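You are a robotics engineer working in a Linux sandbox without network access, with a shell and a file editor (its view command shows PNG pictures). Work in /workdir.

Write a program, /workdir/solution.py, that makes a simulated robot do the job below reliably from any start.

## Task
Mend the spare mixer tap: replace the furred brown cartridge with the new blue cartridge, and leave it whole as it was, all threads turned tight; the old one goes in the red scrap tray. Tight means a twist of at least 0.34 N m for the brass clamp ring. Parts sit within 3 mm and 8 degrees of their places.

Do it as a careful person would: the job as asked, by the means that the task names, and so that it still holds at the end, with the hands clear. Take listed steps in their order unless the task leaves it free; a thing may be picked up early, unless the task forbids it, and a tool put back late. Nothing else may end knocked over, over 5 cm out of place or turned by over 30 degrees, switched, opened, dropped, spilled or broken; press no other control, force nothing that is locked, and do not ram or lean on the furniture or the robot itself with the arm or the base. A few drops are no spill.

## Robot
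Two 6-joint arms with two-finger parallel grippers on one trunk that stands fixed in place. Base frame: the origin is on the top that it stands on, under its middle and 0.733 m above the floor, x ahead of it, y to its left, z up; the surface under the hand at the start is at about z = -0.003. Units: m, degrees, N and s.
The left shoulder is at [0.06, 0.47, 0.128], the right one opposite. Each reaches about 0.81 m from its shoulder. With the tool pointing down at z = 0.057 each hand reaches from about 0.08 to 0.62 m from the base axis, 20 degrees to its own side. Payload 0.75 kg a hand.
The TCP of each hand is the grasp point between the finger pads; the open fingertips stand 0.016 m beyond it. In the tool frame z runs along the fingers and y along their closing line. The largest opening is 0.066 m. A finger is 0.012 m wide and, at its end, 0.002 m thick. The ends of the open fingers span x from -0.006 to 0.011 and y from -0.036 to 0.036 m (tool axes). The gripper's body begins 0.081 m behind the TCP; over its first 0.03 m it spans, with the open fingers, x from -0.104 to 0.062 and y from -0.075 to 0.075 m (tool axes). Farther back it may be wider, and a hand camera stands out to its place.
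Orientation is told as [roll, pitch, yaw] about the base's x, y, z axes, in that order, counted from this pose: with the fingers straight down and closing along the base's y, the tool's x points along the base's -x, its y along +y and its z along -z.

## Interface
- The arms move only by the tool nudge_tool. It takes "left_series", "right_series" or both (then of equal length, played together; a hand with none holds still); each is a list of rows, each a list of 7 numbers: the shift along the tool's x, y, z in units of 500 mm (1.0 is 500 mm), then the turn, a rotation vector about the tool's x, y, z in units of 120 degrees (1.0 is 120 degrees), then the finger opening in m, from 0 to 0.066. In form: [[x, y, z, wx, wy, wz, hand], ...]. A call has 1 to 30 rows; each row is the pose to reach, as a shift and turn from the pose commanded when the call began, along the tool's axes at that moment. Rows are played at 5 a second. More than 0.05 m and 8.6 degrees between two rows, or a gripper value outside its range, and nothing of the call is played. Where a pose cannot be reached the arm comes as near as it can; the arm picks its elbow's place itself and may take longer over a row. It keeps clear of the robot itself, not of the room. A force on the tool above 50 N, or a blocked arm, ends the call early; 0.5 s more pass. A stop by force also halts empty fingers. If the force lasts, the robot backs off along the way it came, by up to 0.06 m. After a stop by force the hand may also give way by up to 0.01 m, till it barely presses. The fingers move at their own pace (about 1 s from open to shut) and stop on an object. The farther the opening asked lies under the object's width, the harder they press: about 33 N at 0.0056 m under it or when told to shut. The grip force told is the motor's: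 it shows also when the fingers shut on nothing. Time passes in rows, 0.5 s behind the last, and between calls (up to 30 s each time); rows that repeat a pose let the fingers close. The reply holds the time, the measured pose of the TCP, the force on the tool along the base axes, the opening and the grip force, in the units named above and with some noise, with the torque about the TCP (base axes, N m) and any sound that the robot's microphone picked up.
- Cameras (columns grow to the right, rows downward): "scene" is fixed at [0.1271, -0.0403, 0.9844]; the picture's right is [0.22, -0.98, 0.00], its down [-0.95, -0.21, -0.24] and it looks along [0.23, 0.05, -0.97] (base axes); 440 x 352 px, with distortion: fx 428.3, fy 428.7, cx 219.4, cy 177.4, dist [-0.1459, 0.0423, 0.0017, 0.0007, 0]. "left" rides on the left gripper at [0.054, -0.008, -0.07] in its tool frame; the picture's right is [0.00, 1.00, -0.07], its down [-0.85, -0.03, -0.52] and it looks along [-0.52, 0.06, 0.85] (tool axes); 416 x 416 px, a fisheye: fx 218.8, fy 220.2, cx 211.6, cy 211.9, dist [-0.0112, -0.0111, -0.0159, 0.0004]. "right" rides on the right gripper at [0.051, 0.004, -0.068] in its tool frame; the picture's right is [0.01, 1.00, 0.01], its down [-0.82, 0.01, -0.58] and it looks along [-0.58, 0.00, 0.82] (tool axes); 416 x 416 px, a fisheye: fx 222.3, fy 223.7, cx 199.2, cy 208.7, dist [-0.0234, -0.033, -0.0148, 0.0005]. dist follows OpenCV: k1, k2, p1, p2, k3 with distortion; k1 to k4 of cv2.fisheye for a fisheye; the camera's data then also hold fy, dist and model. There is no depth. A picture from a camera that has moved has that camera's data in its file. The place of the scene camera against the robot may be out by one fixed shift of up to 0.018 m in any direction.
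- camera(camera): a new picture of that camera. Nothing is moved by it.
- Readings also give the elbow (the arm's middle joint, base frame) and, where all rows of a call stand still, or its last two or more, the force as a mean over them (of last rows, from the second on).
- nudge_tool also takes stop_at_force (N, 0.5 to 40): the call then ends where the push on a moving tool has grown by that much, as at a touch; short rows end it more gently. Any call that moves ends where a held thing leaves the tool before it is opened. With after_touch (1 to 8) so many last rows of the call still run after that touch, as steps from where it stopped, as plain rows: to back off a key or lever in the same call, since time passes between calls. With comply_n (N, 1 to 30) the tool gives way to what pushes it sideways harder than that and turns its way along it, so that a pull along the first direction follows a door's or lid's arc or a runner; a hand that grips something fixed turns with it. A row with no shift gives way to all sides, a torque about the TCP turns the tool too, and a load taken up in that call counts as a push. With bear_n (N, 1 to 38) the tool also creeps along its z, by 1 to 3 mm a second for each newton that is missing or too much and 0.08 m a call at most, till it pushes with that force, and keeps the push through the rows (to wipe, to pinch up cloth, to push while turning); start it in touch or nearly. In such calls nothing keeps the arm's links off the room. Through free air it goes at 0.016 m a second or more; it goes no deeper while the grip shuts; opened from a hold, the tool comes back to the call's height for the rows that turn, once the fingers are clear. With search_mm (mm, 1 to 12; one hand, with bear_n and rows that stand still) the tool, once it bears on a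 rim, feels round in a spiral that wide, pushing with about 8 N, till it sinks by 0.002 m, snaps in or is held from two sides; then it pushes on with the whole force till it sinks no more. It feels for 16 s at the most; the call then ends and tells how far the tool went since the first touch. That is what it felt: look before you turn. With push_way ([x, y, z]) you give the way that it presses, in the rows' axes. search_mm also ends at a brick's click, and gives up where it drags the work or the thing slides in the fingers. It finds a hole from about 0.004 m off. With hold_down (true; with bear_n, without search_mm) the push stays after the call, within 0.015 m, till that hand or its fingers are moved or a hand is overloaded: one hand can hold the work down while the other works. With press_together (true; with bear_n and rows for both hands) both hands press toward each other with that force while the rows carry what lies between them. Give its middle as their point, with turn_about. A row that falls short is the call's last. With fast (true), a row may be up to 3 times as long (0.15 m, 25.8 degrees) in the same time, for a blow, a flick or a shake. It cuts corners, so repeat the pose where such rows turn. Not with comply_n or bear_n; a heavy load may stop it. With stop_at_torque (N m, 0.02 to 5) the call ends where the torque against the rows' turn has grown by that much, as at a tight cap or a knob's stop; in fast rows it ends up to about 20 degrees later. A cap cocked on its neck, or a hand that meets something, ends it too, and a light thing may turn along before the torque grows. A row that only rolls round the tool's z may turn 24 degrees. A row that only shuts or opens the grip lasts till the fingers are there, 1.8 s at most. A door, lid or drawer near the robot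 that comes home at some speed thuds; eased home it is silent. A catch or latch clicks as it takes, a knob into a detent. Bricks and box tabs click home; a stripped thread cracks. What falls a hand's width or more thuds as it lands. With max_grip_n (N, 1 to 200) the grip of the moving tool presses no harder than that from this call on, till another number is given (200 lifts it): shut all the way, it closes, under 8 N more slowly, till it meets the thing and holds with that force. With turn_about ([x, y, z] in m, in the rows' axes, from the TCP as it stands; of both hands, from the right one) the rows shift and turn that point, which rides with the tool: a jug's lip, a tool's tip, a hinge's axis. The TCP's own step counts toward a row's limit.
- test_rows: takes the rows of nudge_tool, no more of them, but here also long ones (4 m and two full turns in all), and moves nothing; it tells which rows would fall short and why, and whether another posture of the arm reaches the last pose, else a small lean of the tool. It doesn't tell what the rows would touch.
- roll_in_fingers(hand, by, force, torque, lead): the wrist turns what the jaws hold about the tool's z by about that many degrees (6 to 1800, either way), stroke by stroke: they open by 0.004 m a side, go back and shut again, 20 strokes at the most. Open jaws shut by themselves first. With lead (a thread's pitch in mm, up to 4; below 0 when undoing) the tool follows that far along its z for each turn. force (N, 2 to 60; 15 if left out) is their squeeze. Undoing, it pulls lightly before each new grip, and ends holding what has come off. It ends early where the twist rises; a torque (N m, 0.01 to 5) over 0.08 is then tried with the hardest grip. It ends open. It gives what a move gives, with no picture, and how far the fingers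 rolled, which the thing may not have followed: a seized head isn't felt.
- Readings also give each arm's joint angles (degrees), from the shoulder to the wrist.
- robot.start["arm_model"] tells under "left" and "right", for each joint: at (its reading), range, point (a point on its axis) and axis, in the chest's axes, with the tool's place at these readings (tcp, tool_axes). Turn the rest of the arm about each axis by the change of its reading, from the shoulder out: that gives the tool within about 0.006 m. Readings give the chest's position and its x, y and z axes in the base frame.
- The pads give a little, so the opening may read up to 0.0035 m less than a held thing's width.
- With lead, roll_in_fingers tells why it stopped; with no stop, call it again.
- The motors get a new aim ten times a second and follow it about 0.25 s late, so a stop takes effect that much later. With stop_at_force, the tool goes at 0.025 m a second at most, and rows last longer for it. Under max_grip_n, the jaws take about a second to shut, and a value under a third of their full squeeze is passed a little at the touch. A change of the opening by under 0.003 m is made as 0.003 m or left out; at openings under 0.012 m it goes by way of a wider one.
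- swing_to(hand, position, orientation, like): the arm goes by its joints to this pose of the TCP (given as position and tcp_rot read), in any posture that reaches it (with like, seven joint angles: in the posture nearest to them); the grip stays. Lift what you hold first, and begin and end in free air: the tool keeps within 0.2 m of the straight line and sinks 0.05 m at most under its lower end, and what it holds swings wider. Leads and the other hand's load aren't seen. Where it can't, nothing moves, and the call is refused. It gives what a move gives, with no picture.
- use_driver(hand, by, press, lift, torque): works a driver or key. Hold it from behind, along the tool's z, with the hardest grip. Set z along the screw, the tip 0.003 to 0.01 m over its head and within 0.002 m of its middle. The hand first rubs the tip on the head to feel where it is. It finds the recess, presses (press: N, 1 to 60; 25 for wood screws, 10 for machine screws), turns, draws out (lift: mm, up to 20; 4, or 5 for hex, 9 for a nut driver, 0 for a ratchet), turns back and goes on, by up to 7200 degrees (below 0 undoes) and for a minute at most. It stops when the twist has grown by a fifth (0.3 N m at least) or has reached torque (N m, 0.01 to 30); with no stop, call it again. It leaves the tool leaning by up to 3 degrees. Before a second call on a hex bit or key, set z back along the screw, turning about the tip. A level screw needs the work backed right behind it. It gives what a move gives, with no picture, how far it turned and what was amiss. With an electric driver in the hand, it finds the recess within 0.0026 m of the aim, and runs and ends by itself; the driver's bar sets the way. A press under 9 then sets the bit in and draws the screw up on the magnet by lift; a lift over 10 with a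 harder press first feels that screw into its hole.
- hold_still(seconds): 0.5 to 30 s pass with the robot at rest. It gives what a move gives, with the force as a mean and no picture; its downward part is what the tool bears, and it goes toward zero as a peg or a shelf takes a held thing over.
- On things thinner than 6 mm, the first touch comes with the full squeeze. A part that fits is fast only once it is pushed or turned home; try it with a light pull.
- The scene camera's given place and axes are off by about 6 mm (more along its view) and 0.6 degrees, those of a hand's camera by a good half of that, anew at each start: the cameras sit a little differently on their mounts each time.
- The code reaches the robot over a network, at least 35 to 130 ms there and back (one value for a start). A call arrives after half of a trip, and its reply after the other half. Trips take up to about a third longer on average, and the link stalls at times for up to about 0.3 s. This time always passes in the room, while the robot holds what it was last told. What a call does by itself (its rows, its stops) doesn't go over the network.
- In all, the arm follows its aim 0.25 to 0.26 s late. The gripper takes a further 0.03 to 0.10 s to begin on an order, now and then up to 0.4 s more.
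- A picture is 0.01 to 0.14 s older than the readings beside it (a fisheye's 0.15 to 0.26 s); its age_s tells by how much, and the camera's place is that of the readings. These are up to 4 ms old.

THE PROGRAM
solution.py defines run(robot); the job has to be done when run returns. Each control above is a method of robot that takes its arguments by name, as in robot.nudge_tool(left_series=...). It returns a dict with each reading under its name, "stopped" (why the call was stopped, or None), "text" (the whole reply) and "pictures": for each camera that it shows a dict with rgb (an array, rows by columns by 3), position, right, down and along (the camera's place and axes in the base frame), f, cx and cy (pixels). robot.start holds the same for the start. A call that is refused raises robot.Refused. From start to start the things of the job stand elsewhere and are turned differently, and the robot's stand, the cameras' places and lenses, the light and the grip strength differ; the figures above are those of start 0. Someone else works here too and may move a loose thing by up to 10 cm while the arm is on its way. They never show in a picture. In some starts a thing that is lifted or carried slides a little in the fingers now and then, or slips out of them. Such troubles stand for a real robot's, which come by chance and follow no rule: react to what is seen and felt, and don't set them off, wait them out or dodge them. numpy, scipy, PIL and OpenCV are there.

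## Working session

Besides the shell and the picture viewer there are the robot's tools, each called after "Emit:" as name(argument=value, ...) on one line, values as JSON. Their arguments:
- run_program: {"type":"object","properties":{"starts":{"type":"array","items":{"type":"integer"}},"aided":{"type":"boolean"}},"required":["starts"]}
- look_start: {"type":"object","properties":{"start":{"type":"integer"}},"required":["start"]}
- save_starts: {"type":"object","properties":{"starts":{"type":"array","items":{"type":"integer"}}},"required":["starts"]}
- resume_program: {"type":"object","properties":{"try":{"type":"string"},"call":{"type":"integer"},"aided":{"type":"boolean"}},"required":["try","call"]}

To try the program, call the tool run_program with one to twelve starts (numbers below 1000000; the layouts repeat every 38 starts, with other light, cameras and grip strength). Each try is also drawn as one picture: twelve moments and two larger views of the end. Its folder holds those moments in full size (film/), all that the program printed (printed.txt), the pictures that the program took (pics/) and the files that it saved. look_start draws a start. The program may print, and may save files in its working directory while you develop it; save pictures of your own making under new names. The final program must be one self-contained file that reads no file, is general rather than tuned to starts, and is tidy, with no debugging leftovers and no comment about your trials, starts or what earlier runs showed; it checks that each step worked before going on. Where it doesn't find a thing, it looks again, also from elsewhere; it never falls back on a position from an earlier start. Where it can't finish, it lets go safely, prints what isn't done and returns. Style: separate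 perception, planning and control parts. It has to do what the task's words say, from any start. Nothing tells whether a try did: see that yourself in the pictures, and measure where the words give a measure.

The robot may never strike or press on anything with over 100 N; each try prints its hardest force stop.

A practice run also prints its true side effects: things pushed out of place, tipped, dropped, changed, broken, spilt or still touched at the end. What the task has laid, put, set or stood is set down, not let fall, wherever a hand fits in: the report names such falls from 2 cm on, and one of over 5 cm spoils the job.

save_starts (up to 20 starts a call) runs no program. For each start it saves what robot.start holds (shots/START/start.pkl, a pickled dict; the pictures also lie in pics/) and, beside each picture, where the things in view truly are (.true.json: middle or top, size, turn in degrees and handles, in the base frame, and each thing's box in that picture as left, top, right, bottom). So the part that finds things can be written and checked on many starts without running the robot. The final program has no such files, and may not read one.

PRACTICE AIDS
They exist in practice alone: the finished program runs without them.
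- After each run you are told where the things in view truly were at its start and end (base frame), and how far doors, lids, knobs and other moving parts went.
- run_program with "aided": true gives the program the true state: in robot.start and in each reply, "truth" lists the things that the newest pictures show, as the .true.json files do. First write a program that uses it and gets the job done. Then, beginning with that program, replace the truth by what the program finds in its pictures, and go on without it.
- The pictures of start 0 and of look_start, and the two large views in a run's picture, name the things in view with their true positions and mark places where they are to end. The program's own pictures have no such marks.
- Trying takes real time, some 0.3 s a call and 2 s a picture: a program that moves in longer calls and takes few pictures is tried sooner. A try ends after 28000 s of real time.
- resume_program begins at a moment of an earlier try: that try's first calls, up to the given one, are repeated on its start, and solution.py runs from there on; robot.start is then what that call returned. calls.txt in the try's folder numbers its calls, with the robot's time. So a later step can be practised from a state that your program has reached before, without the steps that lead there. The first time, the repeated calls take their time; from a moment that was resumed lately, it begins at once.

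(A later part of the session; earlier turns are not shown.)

```bash
cd /workdir && cat src/a_model.py src/b_view.py
```

```text
"""Replace the cartridge of a mixer tap with a two-armed robot.

The lever, the cover and the clamp ring come off and wait on the work board, the old cartridge
goes into the scrap tray, the new one is keyed into the bore, and the tap is put together again.

The arms' own readings are coarse, so each hand camera is placed against the edges of the board
and of the tap's base plate, and a held part is measured in the fingers before it is fitted.

Sections: geometry, models, perception, planning, control, job.
Lengths are in metres and angles in degrees, but for joint angles and rotation vectors (radians).
"""
import copy
import itertools
import re
from contextlib import suppress
from dataclasses import dataclass, field, replace
from functools import cached_property

import cv2
import numpy as np
from scipy import ndimage
from scipy.optimize import least_squares
from scipy.spatial import cKDTree
from scipy.spatial.transform import Rotation

MM = 0.001
UP = np.array([0.0, 0.0, 1.0])
DOWNWARD = np.diag([-1.0, 1.0, -1.0])


class Failure(Exception):
    """A step could not be done."""


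class Dropped(Failure):
    """A part has left the fingers."""


# ======================================================================================
# Geometry
# ======================================================================================

def turn(axes, degrees):
    return Rotation.from_euler(axes, degrees, degrees=True).as_matrix()


def rotvec(matrix):
    return Rotation.from_matrix(matrix).as_rotvec()


def unit(vectors):
    return vectors / (np.linalg.norm(vectors, axis=-1, keepdims=True) + 1e-12)


def wrap(degrees, period=360):
    return (degrees + period / 2) % period - period / 2


def flat_length(vectors):
    return np.linalg.norm(np.asarray(vectors)[..., :2], axis=-1)


def flat_grid(xs, ys, z=0.0):
    x, y = np.meshgrid(xs, ys, indexing="ij")
    return np.stack([x, y, np.full_like(x, z)], -1)


def by_merit(options):
    """The things in a list of (merit, thing) pairs, the best first."""
    return [thing for _, thing in sorted(options, key=lambda option: -option[0])]


class Pose:
    """A rigid placement with axes R and origin p; calling it maps points out of its frame."""

    def __init__(self, R=np.eye(3), p=(0, 0, 0)):
        self.R = np.array(R, float)
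        self.p = np.array(p, float)

    def __call__(self, points):
        return np.asarray(points, float) @ self.R.T + self.p

    def __matmul__(self, other):
        return Pose(self.R @ other.R, self(other.p))

    def moved(self, shift=(0, 0, 0), rotation=(0, 0, 0)):
        return Pose(Rotation.from_rotvec(rotation).as_matrix() @ self.R, self.p + shift)

    def raised(self, height):
        return self.moved(height * UP)

    def gap(self, other):
        """The shift and the rotation that lead to another pose."""
        return np.r_[other.p - self.p, rotvec(other.R @ self.R.T)]

    @property
    def inverse(self):
        return Pose(self.R.T, -self.R.T @ self.p)

    @property
    def yaw(self):
        return np.degrees(np.arctan2(-self.R[0, 1], self.R[1, 1]))

    @property
    def tilt(self):
        return np.degrees(np.arccos(np.clip(self.R[2, 2], -1, 1)))


def upright(position, yaw):
    return Pose(turn("z", yaw), position)


class Arm:
    """An arm's kinematics, with the joint offsets and the shift that pictures have shown."""
    JOINTS = [0, 1, 3, 4, 5, 6]
    SHOULDER, ELBOW, WRIST, ROLL = 1, 2, 4, 5

    def __init__(self, start, side):
        model = start["arm_model"][side]
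        chest = Pose(np.array(start["chest axes"]).T, start["chest position"])
        self.home = np.radians(model["at"])[self.JOINTS]
        self.limits = np.radians(model["range"])[self.JOINTS].T
        self.points = chest(model["point"])[self.JOINTS]
        self.axes = unit(np.array(model["axis"])[self.JOINTS] @ chest.R.T)
        self.tool = Pose(Rotation.from_matrix(chest.R @ np.array(model["tool_axes"]).T).as_matrix(),
                         chest(model["tcp"]))
        self.errors = np.zeros(9)

    def chain(self, joints):
        """The tool's pose as the robot reads it, and its Jacobian."""
        link, axes, points = Pose(), [], []
        rotations = Rotation.from_rotvec(self.axes * (joints - self.home)[:, None]).as_matrix()
        for rotation, axis, point in zip(rotations, self.axes, self.points):
            axes.append(link.R @ axis)
            points.append(link(point))
            link = link @ Pose(rotation, point - rotation @ point)
        tool = link @ self.tool
        return tool, np.hstack([np.cross(axes, tool.p - points), axes]).T

    def solve(self, pose, joints):
        """The joints at which the robot reads this pose, or None."""
        for _ in range(40):
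            tool, jacobian = self.chain(joints)
            gap = tool.gap(pose)
            if np.abs(gap).max() < 1e-6:
                return joints if np.all(joints == np.clip(joints, *self.limits)) else None
            step = np.linalg.solve(jacobian.T @ jacobian + 1e-6 * np.eye(6), jacobian.T @ gap)
            joints = wrap(joints + step * min(1, 0.3 / np.abs(step).max()), 2 * np.pi)
        return None

    def true_pose(self, joints):
        return self.chain(joints + self.errors[:6])[0].moved(self.errors[6:])

    def joints_for(self, pose):
        """The joints at which the tool truly has this pose, with elbow and wrist bent the usual way, or None."""
        for roll in (0, 110, -110):
            joints = self.solve(pose.moved(-self.errors[6:]), np.radians([40, 20, 70, 0, 80, roll]))
            if joints is not None and min(joints[self.ELBOW], joints[self.WRIST]) > 0:
                return joints - self.errors[:6]
        return None

    def brought_to(self, joints, position):
        """Joints near these, and within their limits, that put the tool at a position with the least turning."""
        goal, weights = Pose(self.true_pose(joints).R, position), np.repeat([50, 1], 3)
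        low, high = self.limits + np.radians([[4], [-4]])
        return least_squares(lambda x: np.r_[weights * self.true_pose(x).gap(goal), 0.15 * (x - joints)],
                             np.clip(joints, low, high), bounds=(low, high), xtol=1e-4).x

    def hinged(self, joints, goal, point):
        """Joints with the same elbow bend that bring a point of the tool to its place at the goal.

        The tool takes the goal's axes too, but for a tilt about the shoulder's axis.
        """
        for _ in range(5):
            tool, jacobian = self.chain(joints + self.errors[:6])
            jacobian[:3] += np.cross(jacobian[3:].T, tool.R @ point).T
            jacobian[:, self.ELBOW] = np.r_[0, 0, 0, jacobian[3:, self.SHOULDER]]
            step = np.linalg.solve(jacobian, np.r_[goal(point) - tool(point) - self.errors[6:], tool.gap(goal)[3:]])
            step[self.ELBOW] = 0
            joints = joints + step
        return joints

    def learn(self, joints, pose):
        """Make the least change of the errors that explains a pose seen at these joints."""
        doubt = np.r_[np.radians([0.3, 0.4, 0.6, 0.6, 0.6, 0.6]), [2 * MM] * 3]
        slopes = np.hstack([self.chain(joints + self.errors[:6])[1], np.eye(6, 3)])
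        for _ in range(2):
            self.errors = self.errors + doubt * (np.linalg.pinv(slopes * doubt) @ self.true_pose(joints).gap(pose))

    def bearing(self, point):
        """Level distance and direction of a point from the shoulder."""
        x, y, _ = point - self.points[self.SHOULDER]
        return np.hypot(x, y), np.degrees(np.arctan2(y, x))


# ======================================================================================
# Models: convex pieces at nominal size, listed from the bottom up
# ======================================================================================

def lathe(*profile, at=(0, 0)):
    """A solid of revolution from (radius, height) pairs in mm."""
    a = np.linspace(0, 2 * np.pi, 48, endpoint=False)
    return MM * np.vstack([np.stack([at[0] + r * np.cos(a), at[1] + r * np.sin(a), 0 * a + z], 1)
                           for r, z in profile])


def block(xs, ys, zs):
    """All combinations of the given coordinates in mm."""
    return MM * np.array(list(itertools.product(xs, ys, zs)), float)


def cloud(pieces, count):
    """Points spread over convex pieces."""
    chance = np.random.default_rng(0)
    ends = np.concatenate([chance.choice(piece, (count, 2)) for piece in pieces])
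    return ends[:, 0] + chance.beta(0.5, 0.5, (len(ends), 1)) * (ends[:, 1] - ends[:, 0])


@dataclass(eq=False)
class Part:
    """A part of the tap. Its origin is the middle of its underside."""
    name: str
    pieces: list
    radius: float
    height: float
    seat: float        # height of the underside above the board, fitted
    entry: float       # the same where the last tight fit begins
    inside: float      # the same below which it has surely gone in
    tips: float        # fingertips above the underside in a grasp
    top: list          # flat features that show from above
    underside: list    # the same from below


STEM = [lathe((10.4, 33), (10.4, 46)), block((-4.4, 4.4), (-4.4, 4.4), (46, 66.7))]
LEVER_ARM = np.vstack([block([-15], (-8.3, 8.3), (23, 26.7)), block([-83.1], (-8.8, 8.8), (26, 30.2))])

OLD = Part("old cartridge", [lathe((14.9, 0), (14.9, 33))] + STEM, 15 * MM, 67 * MM,
           seat=70 * MM, entry=90 * MM, inside=85.5 * MM, tips=24 * MM,
           top=[block((-4.4, 4.4), (-4.4, 4.4), [66.7])], underside=[])
NEW = replace(OLD, name="new cartridge", tips=20 * MM)
SUNK = replace(OLD, name="cartridge in the bore", pieces=[lathe((14.9, 33))] + STEM, tips=25 * MM)
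COLLAR = replace(SUNK, name="cartridge's collar", radius=10.4 * MM, tips=36 * MM)
RING = Part("clamp ring", [lathe((23.2, 0), (23.2, 21)), lathe((22.3, 22.8))], 23.5 * MM, 23 * MM,
            seat=84 * MM, entry=102 * MM, inside=92 * MM, tips=3 * MM,
            top=[lathe((11, 22.8))], underside=[lathe((19.5, 0))])
COVER = Part("cover", [lathe((27, 0), (27, 27), (25.8, 31), (22, 33.5), (14, 35.5))], 27 * MM, 35.5 * MM,
             seat=78 * MM, entry=107 * MM, inside=84 * MM, tips=5 * MM,
             top=[lathe((12, 35.5))], underside=[lathe((25, 0))])
LEVER = Part("lever", [lathe((20.8, 0), (20.7, 14), (17.6, 26.3)), LEVER_ARM, lathe((17.6, 26.3))],
             21 * MM, 31.5 * MM, seat=120 * MM, entry=137 * MM, inside=126 * MM, tips=3 * MM,
             top=[lathe((2, 26.9), at=(-7, y)) for y in (-3.9, 3.9)], underside=[block((-5, 5), (-5, 5), [0])])

PLATE_SIDES = MM * np.array([54.9, 80, 94.2, 80])     # from the tap's axis along +x, +y, -x, -y
PLATE_TOP = 9.6 * MM
PLATE = block(np.linspace(-95, 55, 5), np.linspace(-80, 80, 5), (0, 10))
TAP_BODY = [lathe((31, 10), (27, 14), (27, 78), (20, 90)), block((-116, -60, 0), (-15, 15), (30, 57))]
SIDE_NORMALS = np.array([[1.0, 0, 0], [0, 1, 0], [-1, 0, 0], [0, -1, 0]])

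TRUNK_ROOM = 0.14
BOARD_THICKNESS = 9 * MM
TRAY_FLOOR = 4 * MM
TRAY_RIM = 22 * MM
RING_TRAVEL = 5 * MM
KEY_HEIGHT = 4 * MM      # a bar in the bore that fits a slot along y in the cartridge's underside

FINGERTIPS = block((0, 10), [0], [16])
PAD_MIDDLE = np.array([2, 0, 8]) * MM
LOWEST_PADS = 9 * MM     # above a part's underside
GRIPPER_BODY = [block((-30, 30), (-75, 75), (-81, -111)), block((40, 66), (-20, 20), (-62, -111)),
                block((-104, 0), (-25, 25), (-81, -130))]
FULL_OPENING = 66 * MM
# A finger's silhouette lines in the tool frame, y outward from its pad: start, end, inward, samples.
FINGER_LINES = [((10.3, 2.7, 14.2), (16.36, 15.8, -16), (-1, 0, -0.3), 24),
                ((8.0, 0.02, 16.1), (2.2, -0.09, 15.85), (0, 0, -1), 8),
                ((-0.37, 0.11, 14.2), (-11.32, 3.2, -16), (1, 0, 0), 24)]
# A finger's cross-sections: z, half width, thickness.
FINGER_SECTIONS = [(18, 11, 3), (-10, 16, 14), (-35, 20, 26), (-50, 26, 40), (-80, 30, 50)]


def finger_pieces(opening):
    half = opening / 2 / MM
    return [np.vstack([block((-x, 0, x), (side * half, side * (half + y)), [z]) for z, x, y in pair])
            for side in (-1, 1) for pair in zip(FINGER_SECTIONS, FINGER_SECTIONS[1:])]


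# ======================================================================================
# Perception: pictures
# ======================================================================================

class View:
    """A fisheye picture with the camera's pose as it was read and as it is believed to be."""
    ANGLE_LIMIT = 1.15

    def __init__(self, picture):
        self.rgb = np.asarray(picture["rgb"], np.float32)
        self.focal = np.array([picture["f"], picture["fy"]])
        self.centre = np.array([picture["cx"], picture["cy"]])
        self.lens = np.r_[np.array(picture["dist"])[::-1], 1.0]
        axes = np.array([picture["right"], picture["down"], picture["along"]]).T
        self.read = Pose(Rotation.from_matrix(axes).as_matrix(), picture["position"])
        self.pose = self.read
        rows, columns = np.indices(self.rgb.shape[:2])
        radius = flat_length((np.stack([columns, rows], -1) - self.centre) / self.focal)
        self.border = radius > self.distort(np.radians(63))
        self.hidden = self.border.copy()
        logs = np.log(cv2.GaussianBlur(self.rgb, (0, 0), 1.0) + 12.0)
        self.tint = np.stack([logs[..., 1] - logs[..., 0], logs[..., 1] - logs[..., 2], logs.mean(-1)], -1)
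        self.red = (self.tint[..., 0] < -0.55) & (self.tint[..., 1] < -0.8 * self.tint[..., 0])
        self.blue = self.tint[..., 0] - self.tint[..., 1] > 0.55
        self.off_board = None

    def distort(self, angle):
        inner = np.minimum(angle, self.ANGLE_LIMIT)
        return inner * np.polyval(self.lens, inner * inner) + 0.5 * (angle - inner)

    def project(self, points, pose=None):
        pose = pose or self.pose
        local = (points - pose.p) @ pose.R
        across = np.hypot(local[..., 0], local[..., 1]) + 1e-12
        stretch = self.distort(np.arctan2(across, local[..., 2])) / across
        return local[..., :2] * stretch[..., None] * self.focal + self.centre

    def cover(self, pieces, margin=1):
        """Mask of the pixels that convex pieces cover."""
        mask = np.zeros(self.hidden.shape, np.uint8)
        for piece in pieces:
            pixels = np.round(np.clip(self.project(piece), -2000, 2000)).astype(np.int32)
            cv2.fillConvexPoly(mask, cv2.convexHull(pixels), 1)
        return cv2.dilate(mask, np.ones((2 * margin + 1,) * 2, np.uint8)) > 0

    @cached_property
    def edges(self):
        """Per pixel, the edge's normal at twice its angle; the length is near 1 on a clear edge."""
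        smooth = cv2.GaussianBlur(np.sqrt(self.rgb + 10), (0, 0), 0.8)
        gradient = cv2.Scharr(smooth, -1, 1, 0) / 32 + 1j * cv2.Scharr(smooth, -1, 0, 1) / 32
        doubled = (gradient ** 2).sum(-1)
        strength = np.sqrt(np.abs(doubled)).astype(np.float32) + 1e-6
        doubled /= strength * (cv2.dilate(strength, np.ones((5, 5))) + 0.25)
        return np.stack([doubled.real, doubled.imag], -1).astype(np.float32)

    def learn_board_colour(self, points):
        """Set off_board, below 1 where a pixel has the commonest greenish tint among these points."""
        pixels = self.project(points)[None]
        tints = sample(self.tint, pixels)[sample(~self.hidden, pixels) > 0.99]
        tints = tints[(tints[:, 2] > np.log(55)) & (tints[:, 2] < np.log(215))]
        if len(tints) < 20:
            self.off_board = np.full(self.hidden.shape, 9.0)
            return
        spread = np.array([0.03, 0.04, 0.2])
        seeds = tints[::5]
        density = np.exp(-0.5 * (((seeds[:, None] - tints) / spread) ** 2).sum(-1)).sum(1)
        mode = seeds[np.argmax(density * np.exp(8 * seeds[:, :2].min(1)))]
        for _ in range(4):
            mode = np.average(tints, axis=0, weights=np.exp(-0.5 * (((tints - mode) / spread) ** 2).sum(-1)))
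        d = self.tint - mode
        shade = d[..., 2] / np.where(d[..., 2] > 0, min(0.4, 0.6 * (np.log(267) - mode[2])), 0.75)
        self.off_board = np.sqrt((d[..., 0] / 0.075) ** 2 + (d[..., 1] / 0.11) ** 2 + shade ** 2)

    def board_votes(self, points):
        """+1 where the bare board shows at a grid of points, -1 where something else does, else 0."""
        return sample(np.clip((0.9 - self.off_board) / 0.3, -1, 1) * ~self.hidden, self.project(points))


def sample(image, pixels):
    pixels = np.asarray(pixels, np.float32)
    return cv2.remap(np.asarray(image, np.float32), pixels[..., 0], pixels[..., 1], cv2.INTER_LINEAR)


def edge_normals(view, points, tangents, inward, pose=None):
    """Pixels of edge points and their normals in the picture, pointing against `inward`."""
    pixels = view.project(points, pose)
    normals = unit(view.project(points + 1e-4 * tangents, pose) - pixels)[:, ::-1] * [-1, 1]
    towards = view.project(points + 1e-4 * inward, pose) - pixels
    return pixels, -normals * np.sign((towards * normals).sum(1, keepdims=True))


def find_edges(view, unlike, hidden, pixels, normals, reach):
    """Search along the normals for where a colour ends (`unlike` rises past 1): found, pixels."""
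    steps = np.arange(-reach - 5, reach + 5.01, 0.5)
    lines = pixels[:, None] + steps[None, :, None] * normals[:, None]
    along = (normals[:, ::-1] * [-1, 1])[:, None]
    colours = sum(sample(view.rgb, lines + k * along) for k in (-1, 0, 0, 1))
    slope = np.linalg.norm(ndimage.gaussian_filter1d(colours, 1.2, axis=1, order=1), axis=2)
    alike = np.clip((1.1 - sample(unlike, lines)) / 0.5, 0, 1)
    drop = ndimage.correlate1d(alike, np.r_[np.ones(6), np.zeros(5), -np.ones(6)] / 6, axis=1, mode="nearest")
    blocked = ndimage.maximum_filter1d(sample(~hidden, lines) < 0.99, 13, axis=1)
    drop[blocked | (np.abs(steps) > reach)] = -1
    each = np.arange(len(pixels))
    best = np.argmax(drop - 0.15 * (steps / reach) ** 2, axis=1)
    found = drop[each, best] > 0.6
    best = np.argmax(slope * (np.abs(steps - steps[best, None]) <= 2), axis=1).clip(1, len(steps) - 2)
    before, peak, after = (slope[each, best + k] for k in (-1, 0, 1))
    found &= (peak >= before) & (peak >= after)
    offsets = steps[best] + 0.25 * (before - after) / np.minimum(before - 2 * peak + after, -1e-6)
    return found, pixels + offsets[:, None] * normals


def calibrate_mount(view, mount, opening):
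    """Correct the camera's pose on the tool from the outline of the open fingers."""
    points, tangents, inward = [], [], []
    for side, (start, end, way_in, count) in itertools.product((-1, 1), FINGER_LINES):
        start, end = MM * np.array([start, end]) * [1, side, 1] + [0, side * opening / 2, 0]
        points += list(np.linspace(start, end, count))
        tangents += [unit(end - start)] * count
        inward += [way_in] * count
    edges = np.array(points), np.array(tangents), np.array(inward)
    points = edges[0]

    light = cv2.GaussianBlur(view.rgb.max(-1), (0, 0), 0.7)
    logs = np.log(cv2.GaussianBlur(light, (0, 0), 1.0) + 10)
    normals = edge_normals(view, *edges, mount)[1]
    shifts = block(*[range(-10, 11)] * 3)
    pixels, out = view.project(points[::2] - shifts[:, None], mount), 2.5 * normals[::2]
    contrast = np.clip(sample(logs, pixels + out) - sample(logs, pixels - out), -0.3, 0.7).mean(1)
    change = np.r_[shifts[np.argmax(contrast)], np.zeros(4)]

    inside = view.project(points, mount.moved(change[:3])) - 4 * normals
    dark = np.percentile(sample(light, inside[None]), 70)
    unlike = np.clip((light - dark) / (0.4 * dark + 8), 0, 9)
    for reach in (5, 3):
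        pixels, normals = edge_normals(view, *edges, mount.moved(change[:3], change[3:6]))
        found, pixels = find_edges(view, unlike, view.border, pixels, normals, reach)

        def misfit(x):
            gaps = ((view.project(points, mount.moved(x[:3], x[3:6])) - pixels) * normals).sum(1)
            return np.r_[gaps[found] + x[6], 75 * x[:3], 67 * reach * x[3:6], reach * x[6]]

        change = least_squares(misfit, change, loss="soft_l1", f_scale=reach / 10,
                               x_scale=[MM] * 3 + [0.005] * 3 + [0.3]).x
    return mount.moved(change[:3], change[3:6])
```

```bash
cd /workdir && cat src/c_scene.py src/d_parts.py
```

```text
# ======================================================================================
# Perception: the board and the tap
# ======================================================================================

def rectangle_edges(pose, sides, height, count=40):
    """Points, tangents and outward normals round a level rectangle."""
    tangents = np.roll(SIDE_NORMALS, -1, axis=0)
    points = [SIDE_NORMALS[k] * sides[k] + height * UP
              + np.linspace(3 * MM - sides[k - 1], sides[(k + 1) % 4] - 3 * MM, count)[:, None] * tangents[k]
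              for k in range(4)]
    return (pose(np.vstack(points)), np.repeat(tangents, count, 0) @ pose.R.T,
            np.repeat(SIDE_NORMALS, count, 0) @ pose.R.T)


@dataclass
class Scene:
    """What is known of the work. The tap's frame stands on the board, with the spout along -x.

    A loose part is listed with its pose, a fitted one with its offset from its seat.
    """
    tap: Pose
    scale: float = 1.0
    board: Pose = None
    board_sides: np.ndarray = None
    tray: Pose = None
    tray_sides: np.ndarray = None
    fitted: dict = field(default_factory=lambda: dict.fromkeys([OLD, RING, COVER, LEVER], Pose()))
    loose: dict = field(default_factory=dict)

    @property
    def level(self):
        return self.tap.p[2]

    def forget(self, part):
        self.fitted.pop(part, None)
        self.loose.pop(part, None)

    def without(self, part):
        rest = replace(self, fitted=dict(self.fitted), loose=dict(self.loose))
        rest.forget(part)
        return rest

    def placed(self, pieces, pose):
        return [pose(piece * self.scale) for piece in pieces]

    def body(self, part, pose):
        return pose(np.vstack(part.pieces) * self.scale)

    def on_axis(self, nominal_height):
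        return self.tap.raised(nominal_height * self.scale)

    def tap_pieces(self):
        pieces = self.placed(TAP_BODY, self.tap)
        for part, offset in self.fitted.items():
            pieces += self.placed(part.pieces, self.on_axis(part.seat) @ offset)
        return pieces

    def loose_pieces(self):
        return [piece for part, pose in self.loose.items() for piece in self.placed(part.pieces, pose)]

    def tray_pieces(self):
        """The tray's floor and its four walls."""
        if self.tray is None:
            return []
        floor, rim = (rectangle_edges(self.tray, self.tray_sides, z, 4)[0] for z in (0, TRAY_RIM))
        return [floor, *np.hstack([floor.reshape(4, 4, 3), rim.reshape(4, 4, 3)])]

    def leaflet_pieces(self):
        """Tiles of the slope behind the board on which the leaflet may stand."""
        slope = self.board @ Pose(turn("y", 31), [self.board_sides[0] + 20 * MM, 0, 0])
        return [slope(block([0], (y, y + 70), (z, z + 110))) for y in range(-350, 350, 70) for z in (0, 110, 220)]

    def obstacles(self, but, floor=-1.0):
        """All things but one, above a floor, as a function that tells how far some points keep from them."""
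        others = self.without(but)
        pieces = others.tap_pieces() + others.loose_pieces() + self.tray_pieces() + self.placed([PLATE], self.tap)
        things = np.vstack([cloud(pieces, 1000), cloud(self.leaflet_pieces(), 100)])
        tree = cKDTree(things[things[:, 2] > floor])
        return lambda points, enough: min(enough, tree.query(points, distance_upper_bound=enough)[0].min())

    def ground(self, points):
        """The height of what lies under some points: the bench, the board, the plate or the tray's floor."""
        heights = np.full(np.shape(points)[:-1], -BOARD_THICKNESS)
        for frame, sides, top in [(self.board, self.board_sides, 0), (self.tray, self.tray_sides, TRAY_FLOOR),
                                  (self.tap, PLATE_SIDES * self.scale, PLATE_TOP * self.scale)]:
            if frame:
                heights[(sides - frame.inverse(points) @ SIDE_NORMALS.T).min(-1) > 3 * MM] = top
        return self.level + heights

    def at_rest(self, part, pose, righted=15):
        """The pose in which a part lies on the ground; on flat ground it is righted from this much tilt."""
        if pose.tilt < righted and np.ptp(self.ground(pose(part.pieces[0] * self.scale))) == 0:
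            pose = upright(pose.p, pose.yaw)
        body = self.body(part, pose)
        return pose.raised((self.ground(body) - body[:, 2]).max())

    def in_tray(self, part):
        if self.tray is None or part not in self.loose:
            return False
        points = self.body(part, self.tray.inverse @ self.loose[part])
        return np.all(points @ SIDE_NORMALS.T < self.tray_sides + 3 * MM) and points[:, 2].min() < TRAY_RIM / 2

    def board_points(self):
        if self.board is None:
            return self.tap(flat_grid(np.linspace(-0.17, 0.1, 30), np.linspace(-0.26, 0.26, 50))).reshape(-1, 3)
        ahead, left, behind, right = self.board_sides
        return self.board(flat_grid(np.linspace(-behind, ahead, 30), np.linspace(-right, left, 60))).reshape(-1, 3)

    def board_margin(self, points):
        """How far inside the board's edge the points lie."""
        return (self.board_sides - self.board.inverse(points) @ SIDE_NORMALS.T).min(-1)

    def edges(self, change=np.zeros(8)):
        """Edges of the bare board (round the plate first) with the way into it, after a trial change."""
        tap = self.tap.moved([*change[:2], 0], change[2] * UP)
        plate = rectangle_edges(tap, PLATE_SIDES * self.scale, PLATE_TOP * self.scale)
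        if self.board is None:
            return plate
        points, tangents, outward = rectangle_edges(self.board.moved(rotation=change[3] * UP),
                                                    self.board_sides + change[4:], 0)
        return tuple(map(np.vstack, zip(plate, (points, tangents, -outward))))

    def apply(self, change):
        self.tap = self.tap.moved([*change[:2], 0], change[2] * UP)
        if self.board is not None:
            self.board = self.board.moved(rotation=change[3] * UP)
            self.board_sides = self.board_sides + change[4:]


def adjust(scene, views, reaches, camera_doubt, tap_doubt=(1e-6, 1e-4), board_doubt=(1e-6, 1e-4)):
    """Fit the cameras, the tap and the board to the edges seen; each doubt is (metres, degrees).

    Returns how many points of the plate's and of the board's edge were in view and how many fit.
    """
    doubt = np.r_[[tap_doubt[0]] * 2, np.radians([tap_doubt[1], board_doubt[1]]), [board_doubt[0]] * 4,
                  np.tile(np.repeat([camera_doubt[0], np.radians(camera_doubt[1])], 3), len(views))]
    total = np.zeros(len(doubt))
    for reach in reaches:
        matches = []
        for view in views:
            hidden = view.hidden | view.cover(scene.tap_pieces() + scene.loose_pieces() + scene.tray_pieces())
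            pixels, normals = edge_normals(view, *scene.edges())
            in_view = sample(~ndimage.maximum_filter(hidden, 9, cval=True, mode="constant"), pixels[None])[0] > 0.99
            matches.append((in_view, normals, *find_edges(view, view.off_board, hidden, pixels, normals, reach)))

        def gaps(x):
            points = scene.edges(x[:8])[0]
            return np.array([((view.project(points, view.pose.moved(c[:3], c[3:])) - pixels) * normals).sum(1)
                             for view, c, (_, normals, _, pixels) in zip(views, x[8:].reshape(-1, 6), matches)])

        found = np.array([match[2] for match in matches])
        change = np.zeros(len(doubt))
        start = gaps(change)[found]
        slopes = np.array([(gaps(step)[found] - start) / 1e-6 for step in 1e-6 * np.eye(len(doubt))]).T
        for softness in np.geomspace(reach, max(0.5, reach / 8), 8):
            weights = 2 / (1 + ((start + slopes @ change) / softness) ** 2)
            change = -np.linalg.solve(slopes.T * weights @ slopes + np.diag(doubt ** -2.0),
                                      slopes.T * weights @ start + total / doubt ** 2)
        fits = found & (np.abs(gaps(change)) < 1)
        total += change
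        scene.apply(change[:8])
        for view, c in zip(views, change[8:].reshape(-1, 6)):
            view.pose = view.pose.moved(c[:3], c[3:])
    in_view = np.array([match[0] for match in matches]) | fits
    return [flags.reshape(len(views), -1, 160).sum((0, 2)) for flags in (in_view, fits)]


def search_plate(view, level, scales):
    """The tap's pose and scale from the plate-shaped gap in the board's colour."""
    cell = 4 * MM
    span = np.arange(-100, 101) * cell
    stencil = flat_grid(span[65:-65], span[65:-65])
    spout = (stencil[..., 0] < 0) & (np.abs(stencil[..., 1]) < 20 * MM)
    best = (-np.inf, None, None)
    for yaw in range(-45, 46, 3):
        points = upright([0.35, 0, level + PLATE_TOP], yaw)(flat_grid(span, span))
        votes = view.board_votes(points) * sample(~view.red, view.project(points))
        for scale in scales:
            outside = (stencil @ SIDE_NORMALS.T - PLATE_SIDES * scale).max(-1)
            rim, band = (outside < 0) & (outside > -16 * MM), (outside > 0) & (outside < 16 * MM) & ~spout
            template = band / band.sum() - 0.7 * rim / rim.sum() - 0.5 * (outside < 0) / (outside < 0).sum()
            scores = cv2.filter2D(votes, -1, template, borderType=cv2.BORDER_CONSTANT)
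            if scores.max() > best[0]:
                x, y, _ = points.reshape(-1, 3)[scores.argmax()]
                best = (scores.max(), upright([x, y, level], yaw), scale)
    return best[1:]


def search_board(scene, views):
    """Set the board's rectangle roughly, from views that are placed against the tap."""
    xs, ys = np.arange(-0.28, 0.28, 4 * MM), np.arange(-0.42, 0.42, 4 * MM)
    best = -np.inf
    for yaw in range(-30, 31, 2):
        board = upright(scene.tap.p, scene.tap.yaw + yaw)
        votes = np.clip(sum(np.maximum(view.board_votes(board(flat_grid(xs, ys))), -0.5) for view in views), -1, 1)
        rows, columns = slice(len(xs) // 2 - 30, len(xs) // 2 + 15), None
        for _ in range(2):
            columns = widest_run(votes[rows].sum(0), 45)
            rows = widest_run(votes[:, columns].sum(1), 15)
        if votes[rows, columns].sum() > best:
            best = votes[rows, columns].sum()
            scene.board = board
            scene.board_sides = np.array([xs[rows][-1], ys[columns][-1], -xs[rows][0], -ys[columns][0]]) + 2 * MM


def widest_run(profile, least):
    """The stretch with the largest sum that reaches at least so far to both sides of the middle."""
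    low, high = len(profile) // 2 - least, len(profile) // 2 + least
    return slice(low - np.argmax(np.cumsum(profile[low::-1])), high + np.argmax(np.cumsum(profile[high:])) + 1)


def register(view):
    """Place a view against a tap of nominal size at the origin; returns the plate's rough middle, or None."""
    view.learn_board_colour(flat_grid(np.linspace(0.2, 0.42, 30), np.linspace(-0.25, 0.25, 60)).reshape(-1, 3))
    scene = Scene(*search_plate(view, 0.0, (0.86, 0.93, 1.0, 1.07, 1.14)))
    view.learn_board_colour(scene.board_points())
    in_view, fits = adjust(scene, [view], (8, 5, 3), camera_doubt=(0.02, 3))
    relative = scene.tap.inverse @ view.pose
    view.pose = Pose(relative.R, relative.p / scene.scale)
    return scene.tap(PLATE.mean(0)) if fits[0] >= max(45, 0.55 * in_view[0]) else None


def survey(shots):
    """Build the scene from registered views, given as (view, arm, joints, camera mount).

    The cameras' travel gives its scale, and the same fit gives the arms' errors.
    """
    views = [shot[0] for shot in shots]
    arms = list(dict.fromkeys(shot[1] for shot in shots))
    scene = Scene(Pose())
    search_board(scene, views)
    adjust(scene, views, (12, 8, 5, 3), camera_doubt=(0.02, 3), board_doubt=(0.02, 3))

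    def misfit(x):
        scene.tap, scene.scale = upright(x[:3], x[3]), x[4]
        terms = []
        for arm, errors in zip(arms, x[5:].reshape(-1, 9)):
            arm.errors = errors
            terms.append(errors / np.r_[np.radians([1, 1, 1, 2, 2, 4]), [3 * MM] * 3])
        for view, arm, joints, mount in shots:
            seen = scene.tap @ Pose(view.pose.R, view.pose.p * scene.scale)
            terms.append(seen.gap(arm.true_pose(joints) @ mount) / np.repeat([MM, np.radians(0.4)], 3))
        return np.concatenate(terms)

    x = np.r_[0.35, 0, 0, 0, 1, np.zeros(9 * len(arms))]
    for loss in ("soft_l1", "cauchy"):
        x = least_squares(misfit, x, loss=loss, f_scale=2, x_scale="jac").x
    strays = np.linalg.norm(misfit(x)[9 * len(arms):].reshape(-1, 6), axis=1)
    if strays.max() > 6:
        if len(shots) < 7:
            raise Failure("the views of the tap do not agree")
        return survey([shot for shot, stray in zip(shots, strays) if stray < strays.max()])
    scene.board = scene.tap @ scene.board
    scene.board_sides = scene.board_sides * scene.scale
    for view in views:
        view.pose = scene.tap @ Pose(view.pose.R, view.pose.p * scene.scale)
    return scene


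def track(scene, view):
    """Correct a view's pose, and the tap's if it has slid; tells whether the tap was seen well."""
    believed, tap = view.pose, scene.tap
    view.learn_board_colour(scene.board_points())
    for attempt in range(3):
        view.pose, scene.tap = believed, tap
        if attempt == 2:
            scene.tap = search_plate(view, scene.level, [scene.scale])[0]
        in_view, fits = adjust(scene, [view], (22, 10, 5, 3) if attempt else (8, 4, 3),
                               camera_doubt=(4 * MM, 1.0) if attempt else (1.5 * MM, 0.3),
                               tap_doubt=(10 * MM, 5) if attempt else (0.7 * MM, 0.5))
        if in_view[0] < 45:
            scene.tap = tap
            return False
        if fits[0] >= 0.6 * in_view[0]:
            return True
    view.pose, scene.tap = believed, tap
    return False


# ======================================================================================
# Perception: loose and held parts
# ======================================================================================

FAINTLY_SEEN, JUST_SEEN, CLEARLY_SEEN = 0.2, 0.3, 0.42      # shares of a part's outline
TAP_CLUTTER = 0.08      # the share that any outline gains from the tap's own edges
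SEARCH_GRID = flat_grid(np.arange(0.04, 0.62, 2.5 * MM), np.arange(-0.55, 0.55, 2.5 * MM), 12 * MM)


def outline(view, part, scale, pose):
    """The visible points of a part's outline, and their normals as View.edges gives them."""
    camera = pose.inverse(view.pose.p)
    pieces, marks = (part.pieces, part.top) if camera[2] > 0 else (part.pieces[::-1], part.underside)
    shapes = [pose(shape * scale) for shape in pieces + marks]
    spacing = np.clip(0.25 / np.linalg.norm(camera), 1.2, 3)
    points, normals = [], []
    for k, shape in enumerate(shapes):
        pixels = view.project(shape)
        corners = cv2.convexHull(pixels.astype(np.float32), returnPoints=False)[:, 0]
        corners = np.r_[corners, corners[0]]
        run = np.r_[0, np.cumsum(flat_length(np.diff(pixels[corners], axis=0)))]
        here, ahead = (np.stack([np.interp(np.arange(0, run[-1] - 0.5, spacing) + step, run, values)
                                 for values in shape[corners].T], 1) for step in (0, 0.5))
        pixels = view.project(here)
        doubled = -(unit(view.project(ahead) - pixels) @ [1, 1j]) ** 2
        in_front = view.cover(shapes[k + 1:len(pieces)], 0)
        visible = sample(~(view.hidden | in_front), pixels[None])[0] > 0.99
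        points.append(here[visible])
        normals.append(np.stack([doubled.real, doubled.imag], 1)[visible])
    return np.vstack(points), np.vstack(normals)


def agreement(edges, pixels, normals):
    """The share of an outline, given along the last axis, that lies on edges that run its way."""
    return (sample(edges, pixels) * normals).sum((-1, -2)) / max(len(normals), 60) if len(normals) else 0


def evolve(score, spread, size=80, rounds=30):
    """Differential evolution: the change with the highest score, sought about this widely."""
    chance = np.random.default_rng(0)
    crowd = chance.normal(size=(15 * size, len(spread))) * spread * chance.uniform(0.2, 1.3, (15 * size, 1))
    scores = score(crowd)
    crowd, scores = crowd[np.argsort(scores)[-size:]], np.sort(scores)[-size:]
    for _ in range(rounds):
        leaders = crowd[chance.choice(np.argsort(scores)[-size // 5:], size)]
        steps = leaders - crowd + chance.permutation(crowd) - chance.permutation(crowd)
        trials = crowd + chance.uniform(0.1, 0.9, (size, 1)) * steps
        results = score(trials)
        crowd[results > scores] = trials[results > scores]
        scores = np.maximum(scores, results)
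    return crowd[np.argmax(scores)]


def fit_outline(views, part, scale, pose, doubt, frame=None):
    """Move a part's pose to where its outline shows; returns it with the share of outline seen.

    The doubt gives the likely shifts (mm) and turns (degrees) along and about the axes of `frame`.
    """
    frame = frame or pose
    doubt = np.r_[MM * np.array(doubt[:3]), np.radians(doubt[3:])] + 1e-9
    total = np.zeros(6)
    for blur, share in ((1.2, 1), (0.1, 0.3)):
        sights = [(view, cv2.GaussianBlur(view.edges, (0, 0), blur), *outline(view, part, scale, pose))
                  for view in views]

        def seen(changes):
            turns, shares = Rotation.from_rotvec(-changes[:, 3:]).as_matrix(), np.zeros(len(changes))
            for view, edges, points, normals in sights:
                pixels = view.project(frame.inverse(points) @ turns + changes[:, None, :3], frame.inverse @ view.pose)
                shares += agreement(edges, pixels, normals) / len(views)
            return shares

        change = evolve(lambda x: seen(x) - 0.004 * (((total + x) / doubt) ** 2).sum(1), share * doubt)
        total += change
        pose = frame @ Pose().moved(change[:3], change[3:]) @ frame.inverse @ pose
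    return pose, seen(change[None])[0]


def blobs(mask, least):
    labels, count = ndimage.label(mask)
    return [blob for blob in (labels == k for k in range(1, count + 1)) if blob.sum() >= least]


def board_grid(scene, beyond, cell):
    ahead, left, behind, right = scene.board_sides + beyond
    return scene.board(flat_grid(np.arange(-behind, ahead, cell), np.arange(-right, left, cell)))


def best_fit(fits, least=JUST_SEEN):
    """The best of some (pose, share) pairs; the pose is None if too little of it was seen."""
    pose, share = max(fits, key=lambda fit: fit[1], default=(None, 0))
    return pose if share >= least else None, share


def refit(scene, view, part, pose, spread=2.5):
    """A loose part's pose within about this many millimetres of a guess, and the share seen."""
    pose = scene.at_rest(part, pose)
    if pose.tilt > 1:
        doubt = (spread, spread, spread, 3, 3, spread * (part is LEVER))
    else:
        doubt = (spread, spread, 1.5, 0.5, 0.5, spread * {NEW: 5, OLD: 5, LEVER: 2}.get(part, 0))
    return fit_outline([view], part, scene.scale, pose, doubt)


def find_new_cartridge(scene, view):
    """The pose of the blue cartridge if it stands in view, else None."""
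    points = board_grid(scene, 40 * MM, 2 * MM)
    blue = sample(view.blue & ~view.hidden, view.project(points + 16 * MM * UP)) > 0.5
    guesses = [refit(scene, view, NEW, upright(points[blob].mean(0), 0), 5)[0]
               for blob in blobs(ndimage.binary_fill_holes(ndimage.binary_closing(blue)), 50)]
    return best_fit(refit(scene, view, NEW, guess, 1.5) for guess in guesses)[0]


def unexplained_edges(scene, view):
    """A view's edges, with those on the known things played down."""
    lines = list(scene.edges()[0].reshape(-1, 4, 3))
    known = view.cover(scene.tap_pieces() + scene.loose_pieces() + scene.tray_pieces()[1:] + lines, 2)
    return view.edges * np.float32(1 - 0.5 * known)[..., None]


def find_fallen(scene, views, part, place):
    """The pose of a part whose bulk is near a place, lying flat on any side or propped up, and the share seen."""
    views = [copy.copy(view) for view in views]
    for view in views:
        view.edges = unexplained_edges(scene, view)
    fields = [cv2.GaussianBlur(view.edges, (0, 0), 1.5) for view in views]
    span = np.arange(-21, 22, 3) * MM

    def scan(tilt, yaw):
        pose = Pose(turn("xz", [tilt, yaw]))
        shifts = flat_grid(span, span).reshape(-1, 1, 3) + place - pose(part.pieces[0] * scene.scale).mean(0)
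        bodies = scene.body(part, pose)[::3] + shifts
        shifts[:, 0, 2] += (scene.ground(bodies) - bodies[..., 2]).max(1)
        shares = np.zeros(len(shifts))
        for view, edges in zip(views, fields):
            points, normals = outline(view, part, scene.scale, pose.moved(shifts.mean((0, 1))))
            shares += agreement(edges, view.project(points[::2] + shifts - shifts.mean(0)), normals[::2])
        return shares.max(), pose.moved(shifts[shares.argmax(), 0])

    fits, room = [], scene.obstacles(part)
    for flat, rock, odds in ((True, 2, 1), (False, 10, 0.88)):
        tilts = [tilt for tilt in np.arange(0, {LEVER: 360, RING: 181, COVER: 181}.get(part, 136), 22.5)
                 if (tilt % 90 == 0) == flat]
        guesses = [scan(tilt, yaw) for tilt in tilts for yaw in range(0, 360, 12 if tilt % 180 or part is LEVER else 360)]
        for pose in by_merit(guesses)[:6]:
            for shift in (3, 1.5):
                pose, share = fit_outline(views, part, scene.scale, pose, (shift, shift, shift, rock, rock, 8),
                                          Pose(p=scene.body(part, pose).mean(0)))
            body = scene.body(part, pose)
            if flat or np.ptp(scene.ground(body)) > 0 or room(body, 1) < 8 * MM:
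                fits.append((pose, share * odds * (1 if scene.board_margin(place) > -60 * MM else 0.8)))
    return best_fit(fits, FAINTLY_SEEN)


def find_on_tap(scene, views, part):
    """The pose of a part that has fallen back onto the tap, and the share seen."""
    shape = SUNK if part in (OLD, NEW) else part
    turns = {SUNK: (5, 5, 25), LEVER: (5, 10, 10)}.get(shape, (8, 8, 0))
    fits = []
    for height in np.linspace(part.seat, part.entry, 4):
        pose = fit_outline(views, shape, scene.scale, scene.on_axis(height), (2, 2, 4, *turns))[0]
        fits.append(fit_outline(views, shape, scene.scale, pose, (1.5, 1.5, 2, *np.divide(turns, 2))))
    lowest = scene.on_axis(part.seat - 3 * MM).p[2]
    return best_fit([(pose, share - TAP_CLUTTER) for pose, share in fits if pose.p[2] > lowest], FAINTLY_SEEN)


def ground_map(scene, view):
    """A view spread over the search grid: its tints and how unlike the board they are; NaN where it is blocked."""
    points = SEARCH_GRID + scene.level * UP
    known = view.hidden | view.cover(scene.tap_pieces() + scene.loose_pieces(), 3)
    layers = np.dstack([view.tint, view.off_board * ~ndimage.binary_dilation(view.red, iterations=3)])
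    layers = sample(layers, view.project(points))
    layers[(sample(~known, view.project(points)) < 0.99) | (flat_length(points - view.pose.p) > 0.25)] = np.nan
    return layers


def novelty(before, after):
    """From two maps taken at one lookout: 1 where a thing has come, 0 where none has, NaN where it is not known."""
    valid = ndimage.binary_erosion(np.isfinite(before + after)[..., 0])
    old = np.nan_to_num(np.dstack([before[..., :3], np.ones(valid.shape)]))
    steady, spread = valid, [0.08, 0.1, 0.35]
    for limit in (2, 1, 1):
        expected = old @ np.linalg.lstsq(old[steady], after[steady][:, :3], rcond=None)[0]
        steady = valid & (np.linalg.norm((after[..., :3] - expected) / spread, axis=-1) < limit)
    nearest = np.clip(after[..., :3], cv2.erode(expected, None), cv2.dilate(expected, None))
    change = np.minimum(np.linalg.norm((after[..., :3] - nearest) / spread, axis=-1), after[..., 3])
    return np.where(valid, np.clip(change - 0.4, 0, 1), np.nan)


def changed_places(scene, maps, views):
    """Where things have come since the maps were made, by new views from the same lookouts; the plainest first."""
    votes = np.array([novelty(before, ground_map(scene, view)) for before, view in zip(maps, views)])
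    merit = cv2.GaussianBlur((np.nansum(votes, 0) / (np.isfinite(votes).sum(0) + 0.5)) ** 2, (0, 0), 7)
    peaks = (merit == ndimage.maximum_filter(merit, 25)) & (merit > max(0.1, merit.max() / 3))
    return [place + scene.level * UP for place in by_merit(zip(merit[peaks], SEARCH_GRID[peaks]))
            if flat_length(place) > TRUNK_ROOM]


def with_slot_known(view, scale, pose):
    """A cartridge's pose, which its square stem leaves open by a quarter turn, settled by its key slot."""
    camera = pose.inverse(view.pose.p)
    facing = pose @ Pose(turn("z", 90 * np.round(np.arctan2(camera[1], camera[0]) / (np.pi / 2))))

    def colour(angles, heights):
        points = np.vstack([block([14.9], [0], heights) @ turn("z", angle) for angle in angles])
        return sample(view.rgb, view.project(facing(points * scale))[None])[0].mean(0)

    beside, low = (-22, -17, 17, 22), (0.5, 1.5, 2.5, 3.5)
    contrast = colour(beside, (-5, -4)) - colour(beside, (6, 7))
    notch = (colour((-4, 0, 4), low) - colour(beside, low)) @ contrast / (contrast @ contrast + 1)
    return facing @ Pose(turn("z", 90 if notch > 0.15 else 0))


def find_tray(scene, view):
    """The red tray's pose and half sides, or None if it is not wholly in view."""
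    cell = 3 * MM
    points = board_grid(scene, 0.1, cell)
    inside = np.all([sample(view.red & ~view.hidden, view.project(points + z * UP)) > 0.5
                     for z in (TRAY_FLOOR, TRAY_RIM)], axis=0)
    for blob in blobs(ndimage.binary_fill_holes(inside), 500):
        middle, size, yaw = cv2.minAreaRect((points[blob][:, :2] / MM).astype(np.float32))
        if 65 < min(size) and 85 < max(size) < 140 and blob.sum() * (cell / MM) ** 2 > 0.85 * np.prod(size):
            return upright([*MM * np.array(middle), scene.level], yaw), MM * np.tile(size, 2) / 2 + 1.5 * cell
    return None


def measure_held(view, part, scale, tool, believed):
    """A held part's pose in the tool's frame, or None, with the share of its outline seen."""
    pads = tool @ Pose(p=PAD_MIDDLE)
    twist, fits = 3 if part in (OLD, NEW, LEVER) else 0, []
    for doubt in ((2.5, 0.6, 3, 0.7, 4, twist), (4, 1, 5, 4, 12, 2 * twist)):
        pose = fit_outline([view], part, scale, tool @ believed, doubt, pads)[0]
        pose, share = fit_outline([view], part, scale, pose, (1, 0.4, 1, 0.5, 2, twist / 2), pads)
        fits.append((tool.inverse @ pose, share))
        if share > JUST_SEEN:
            break
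    return best_fit(fits)
```

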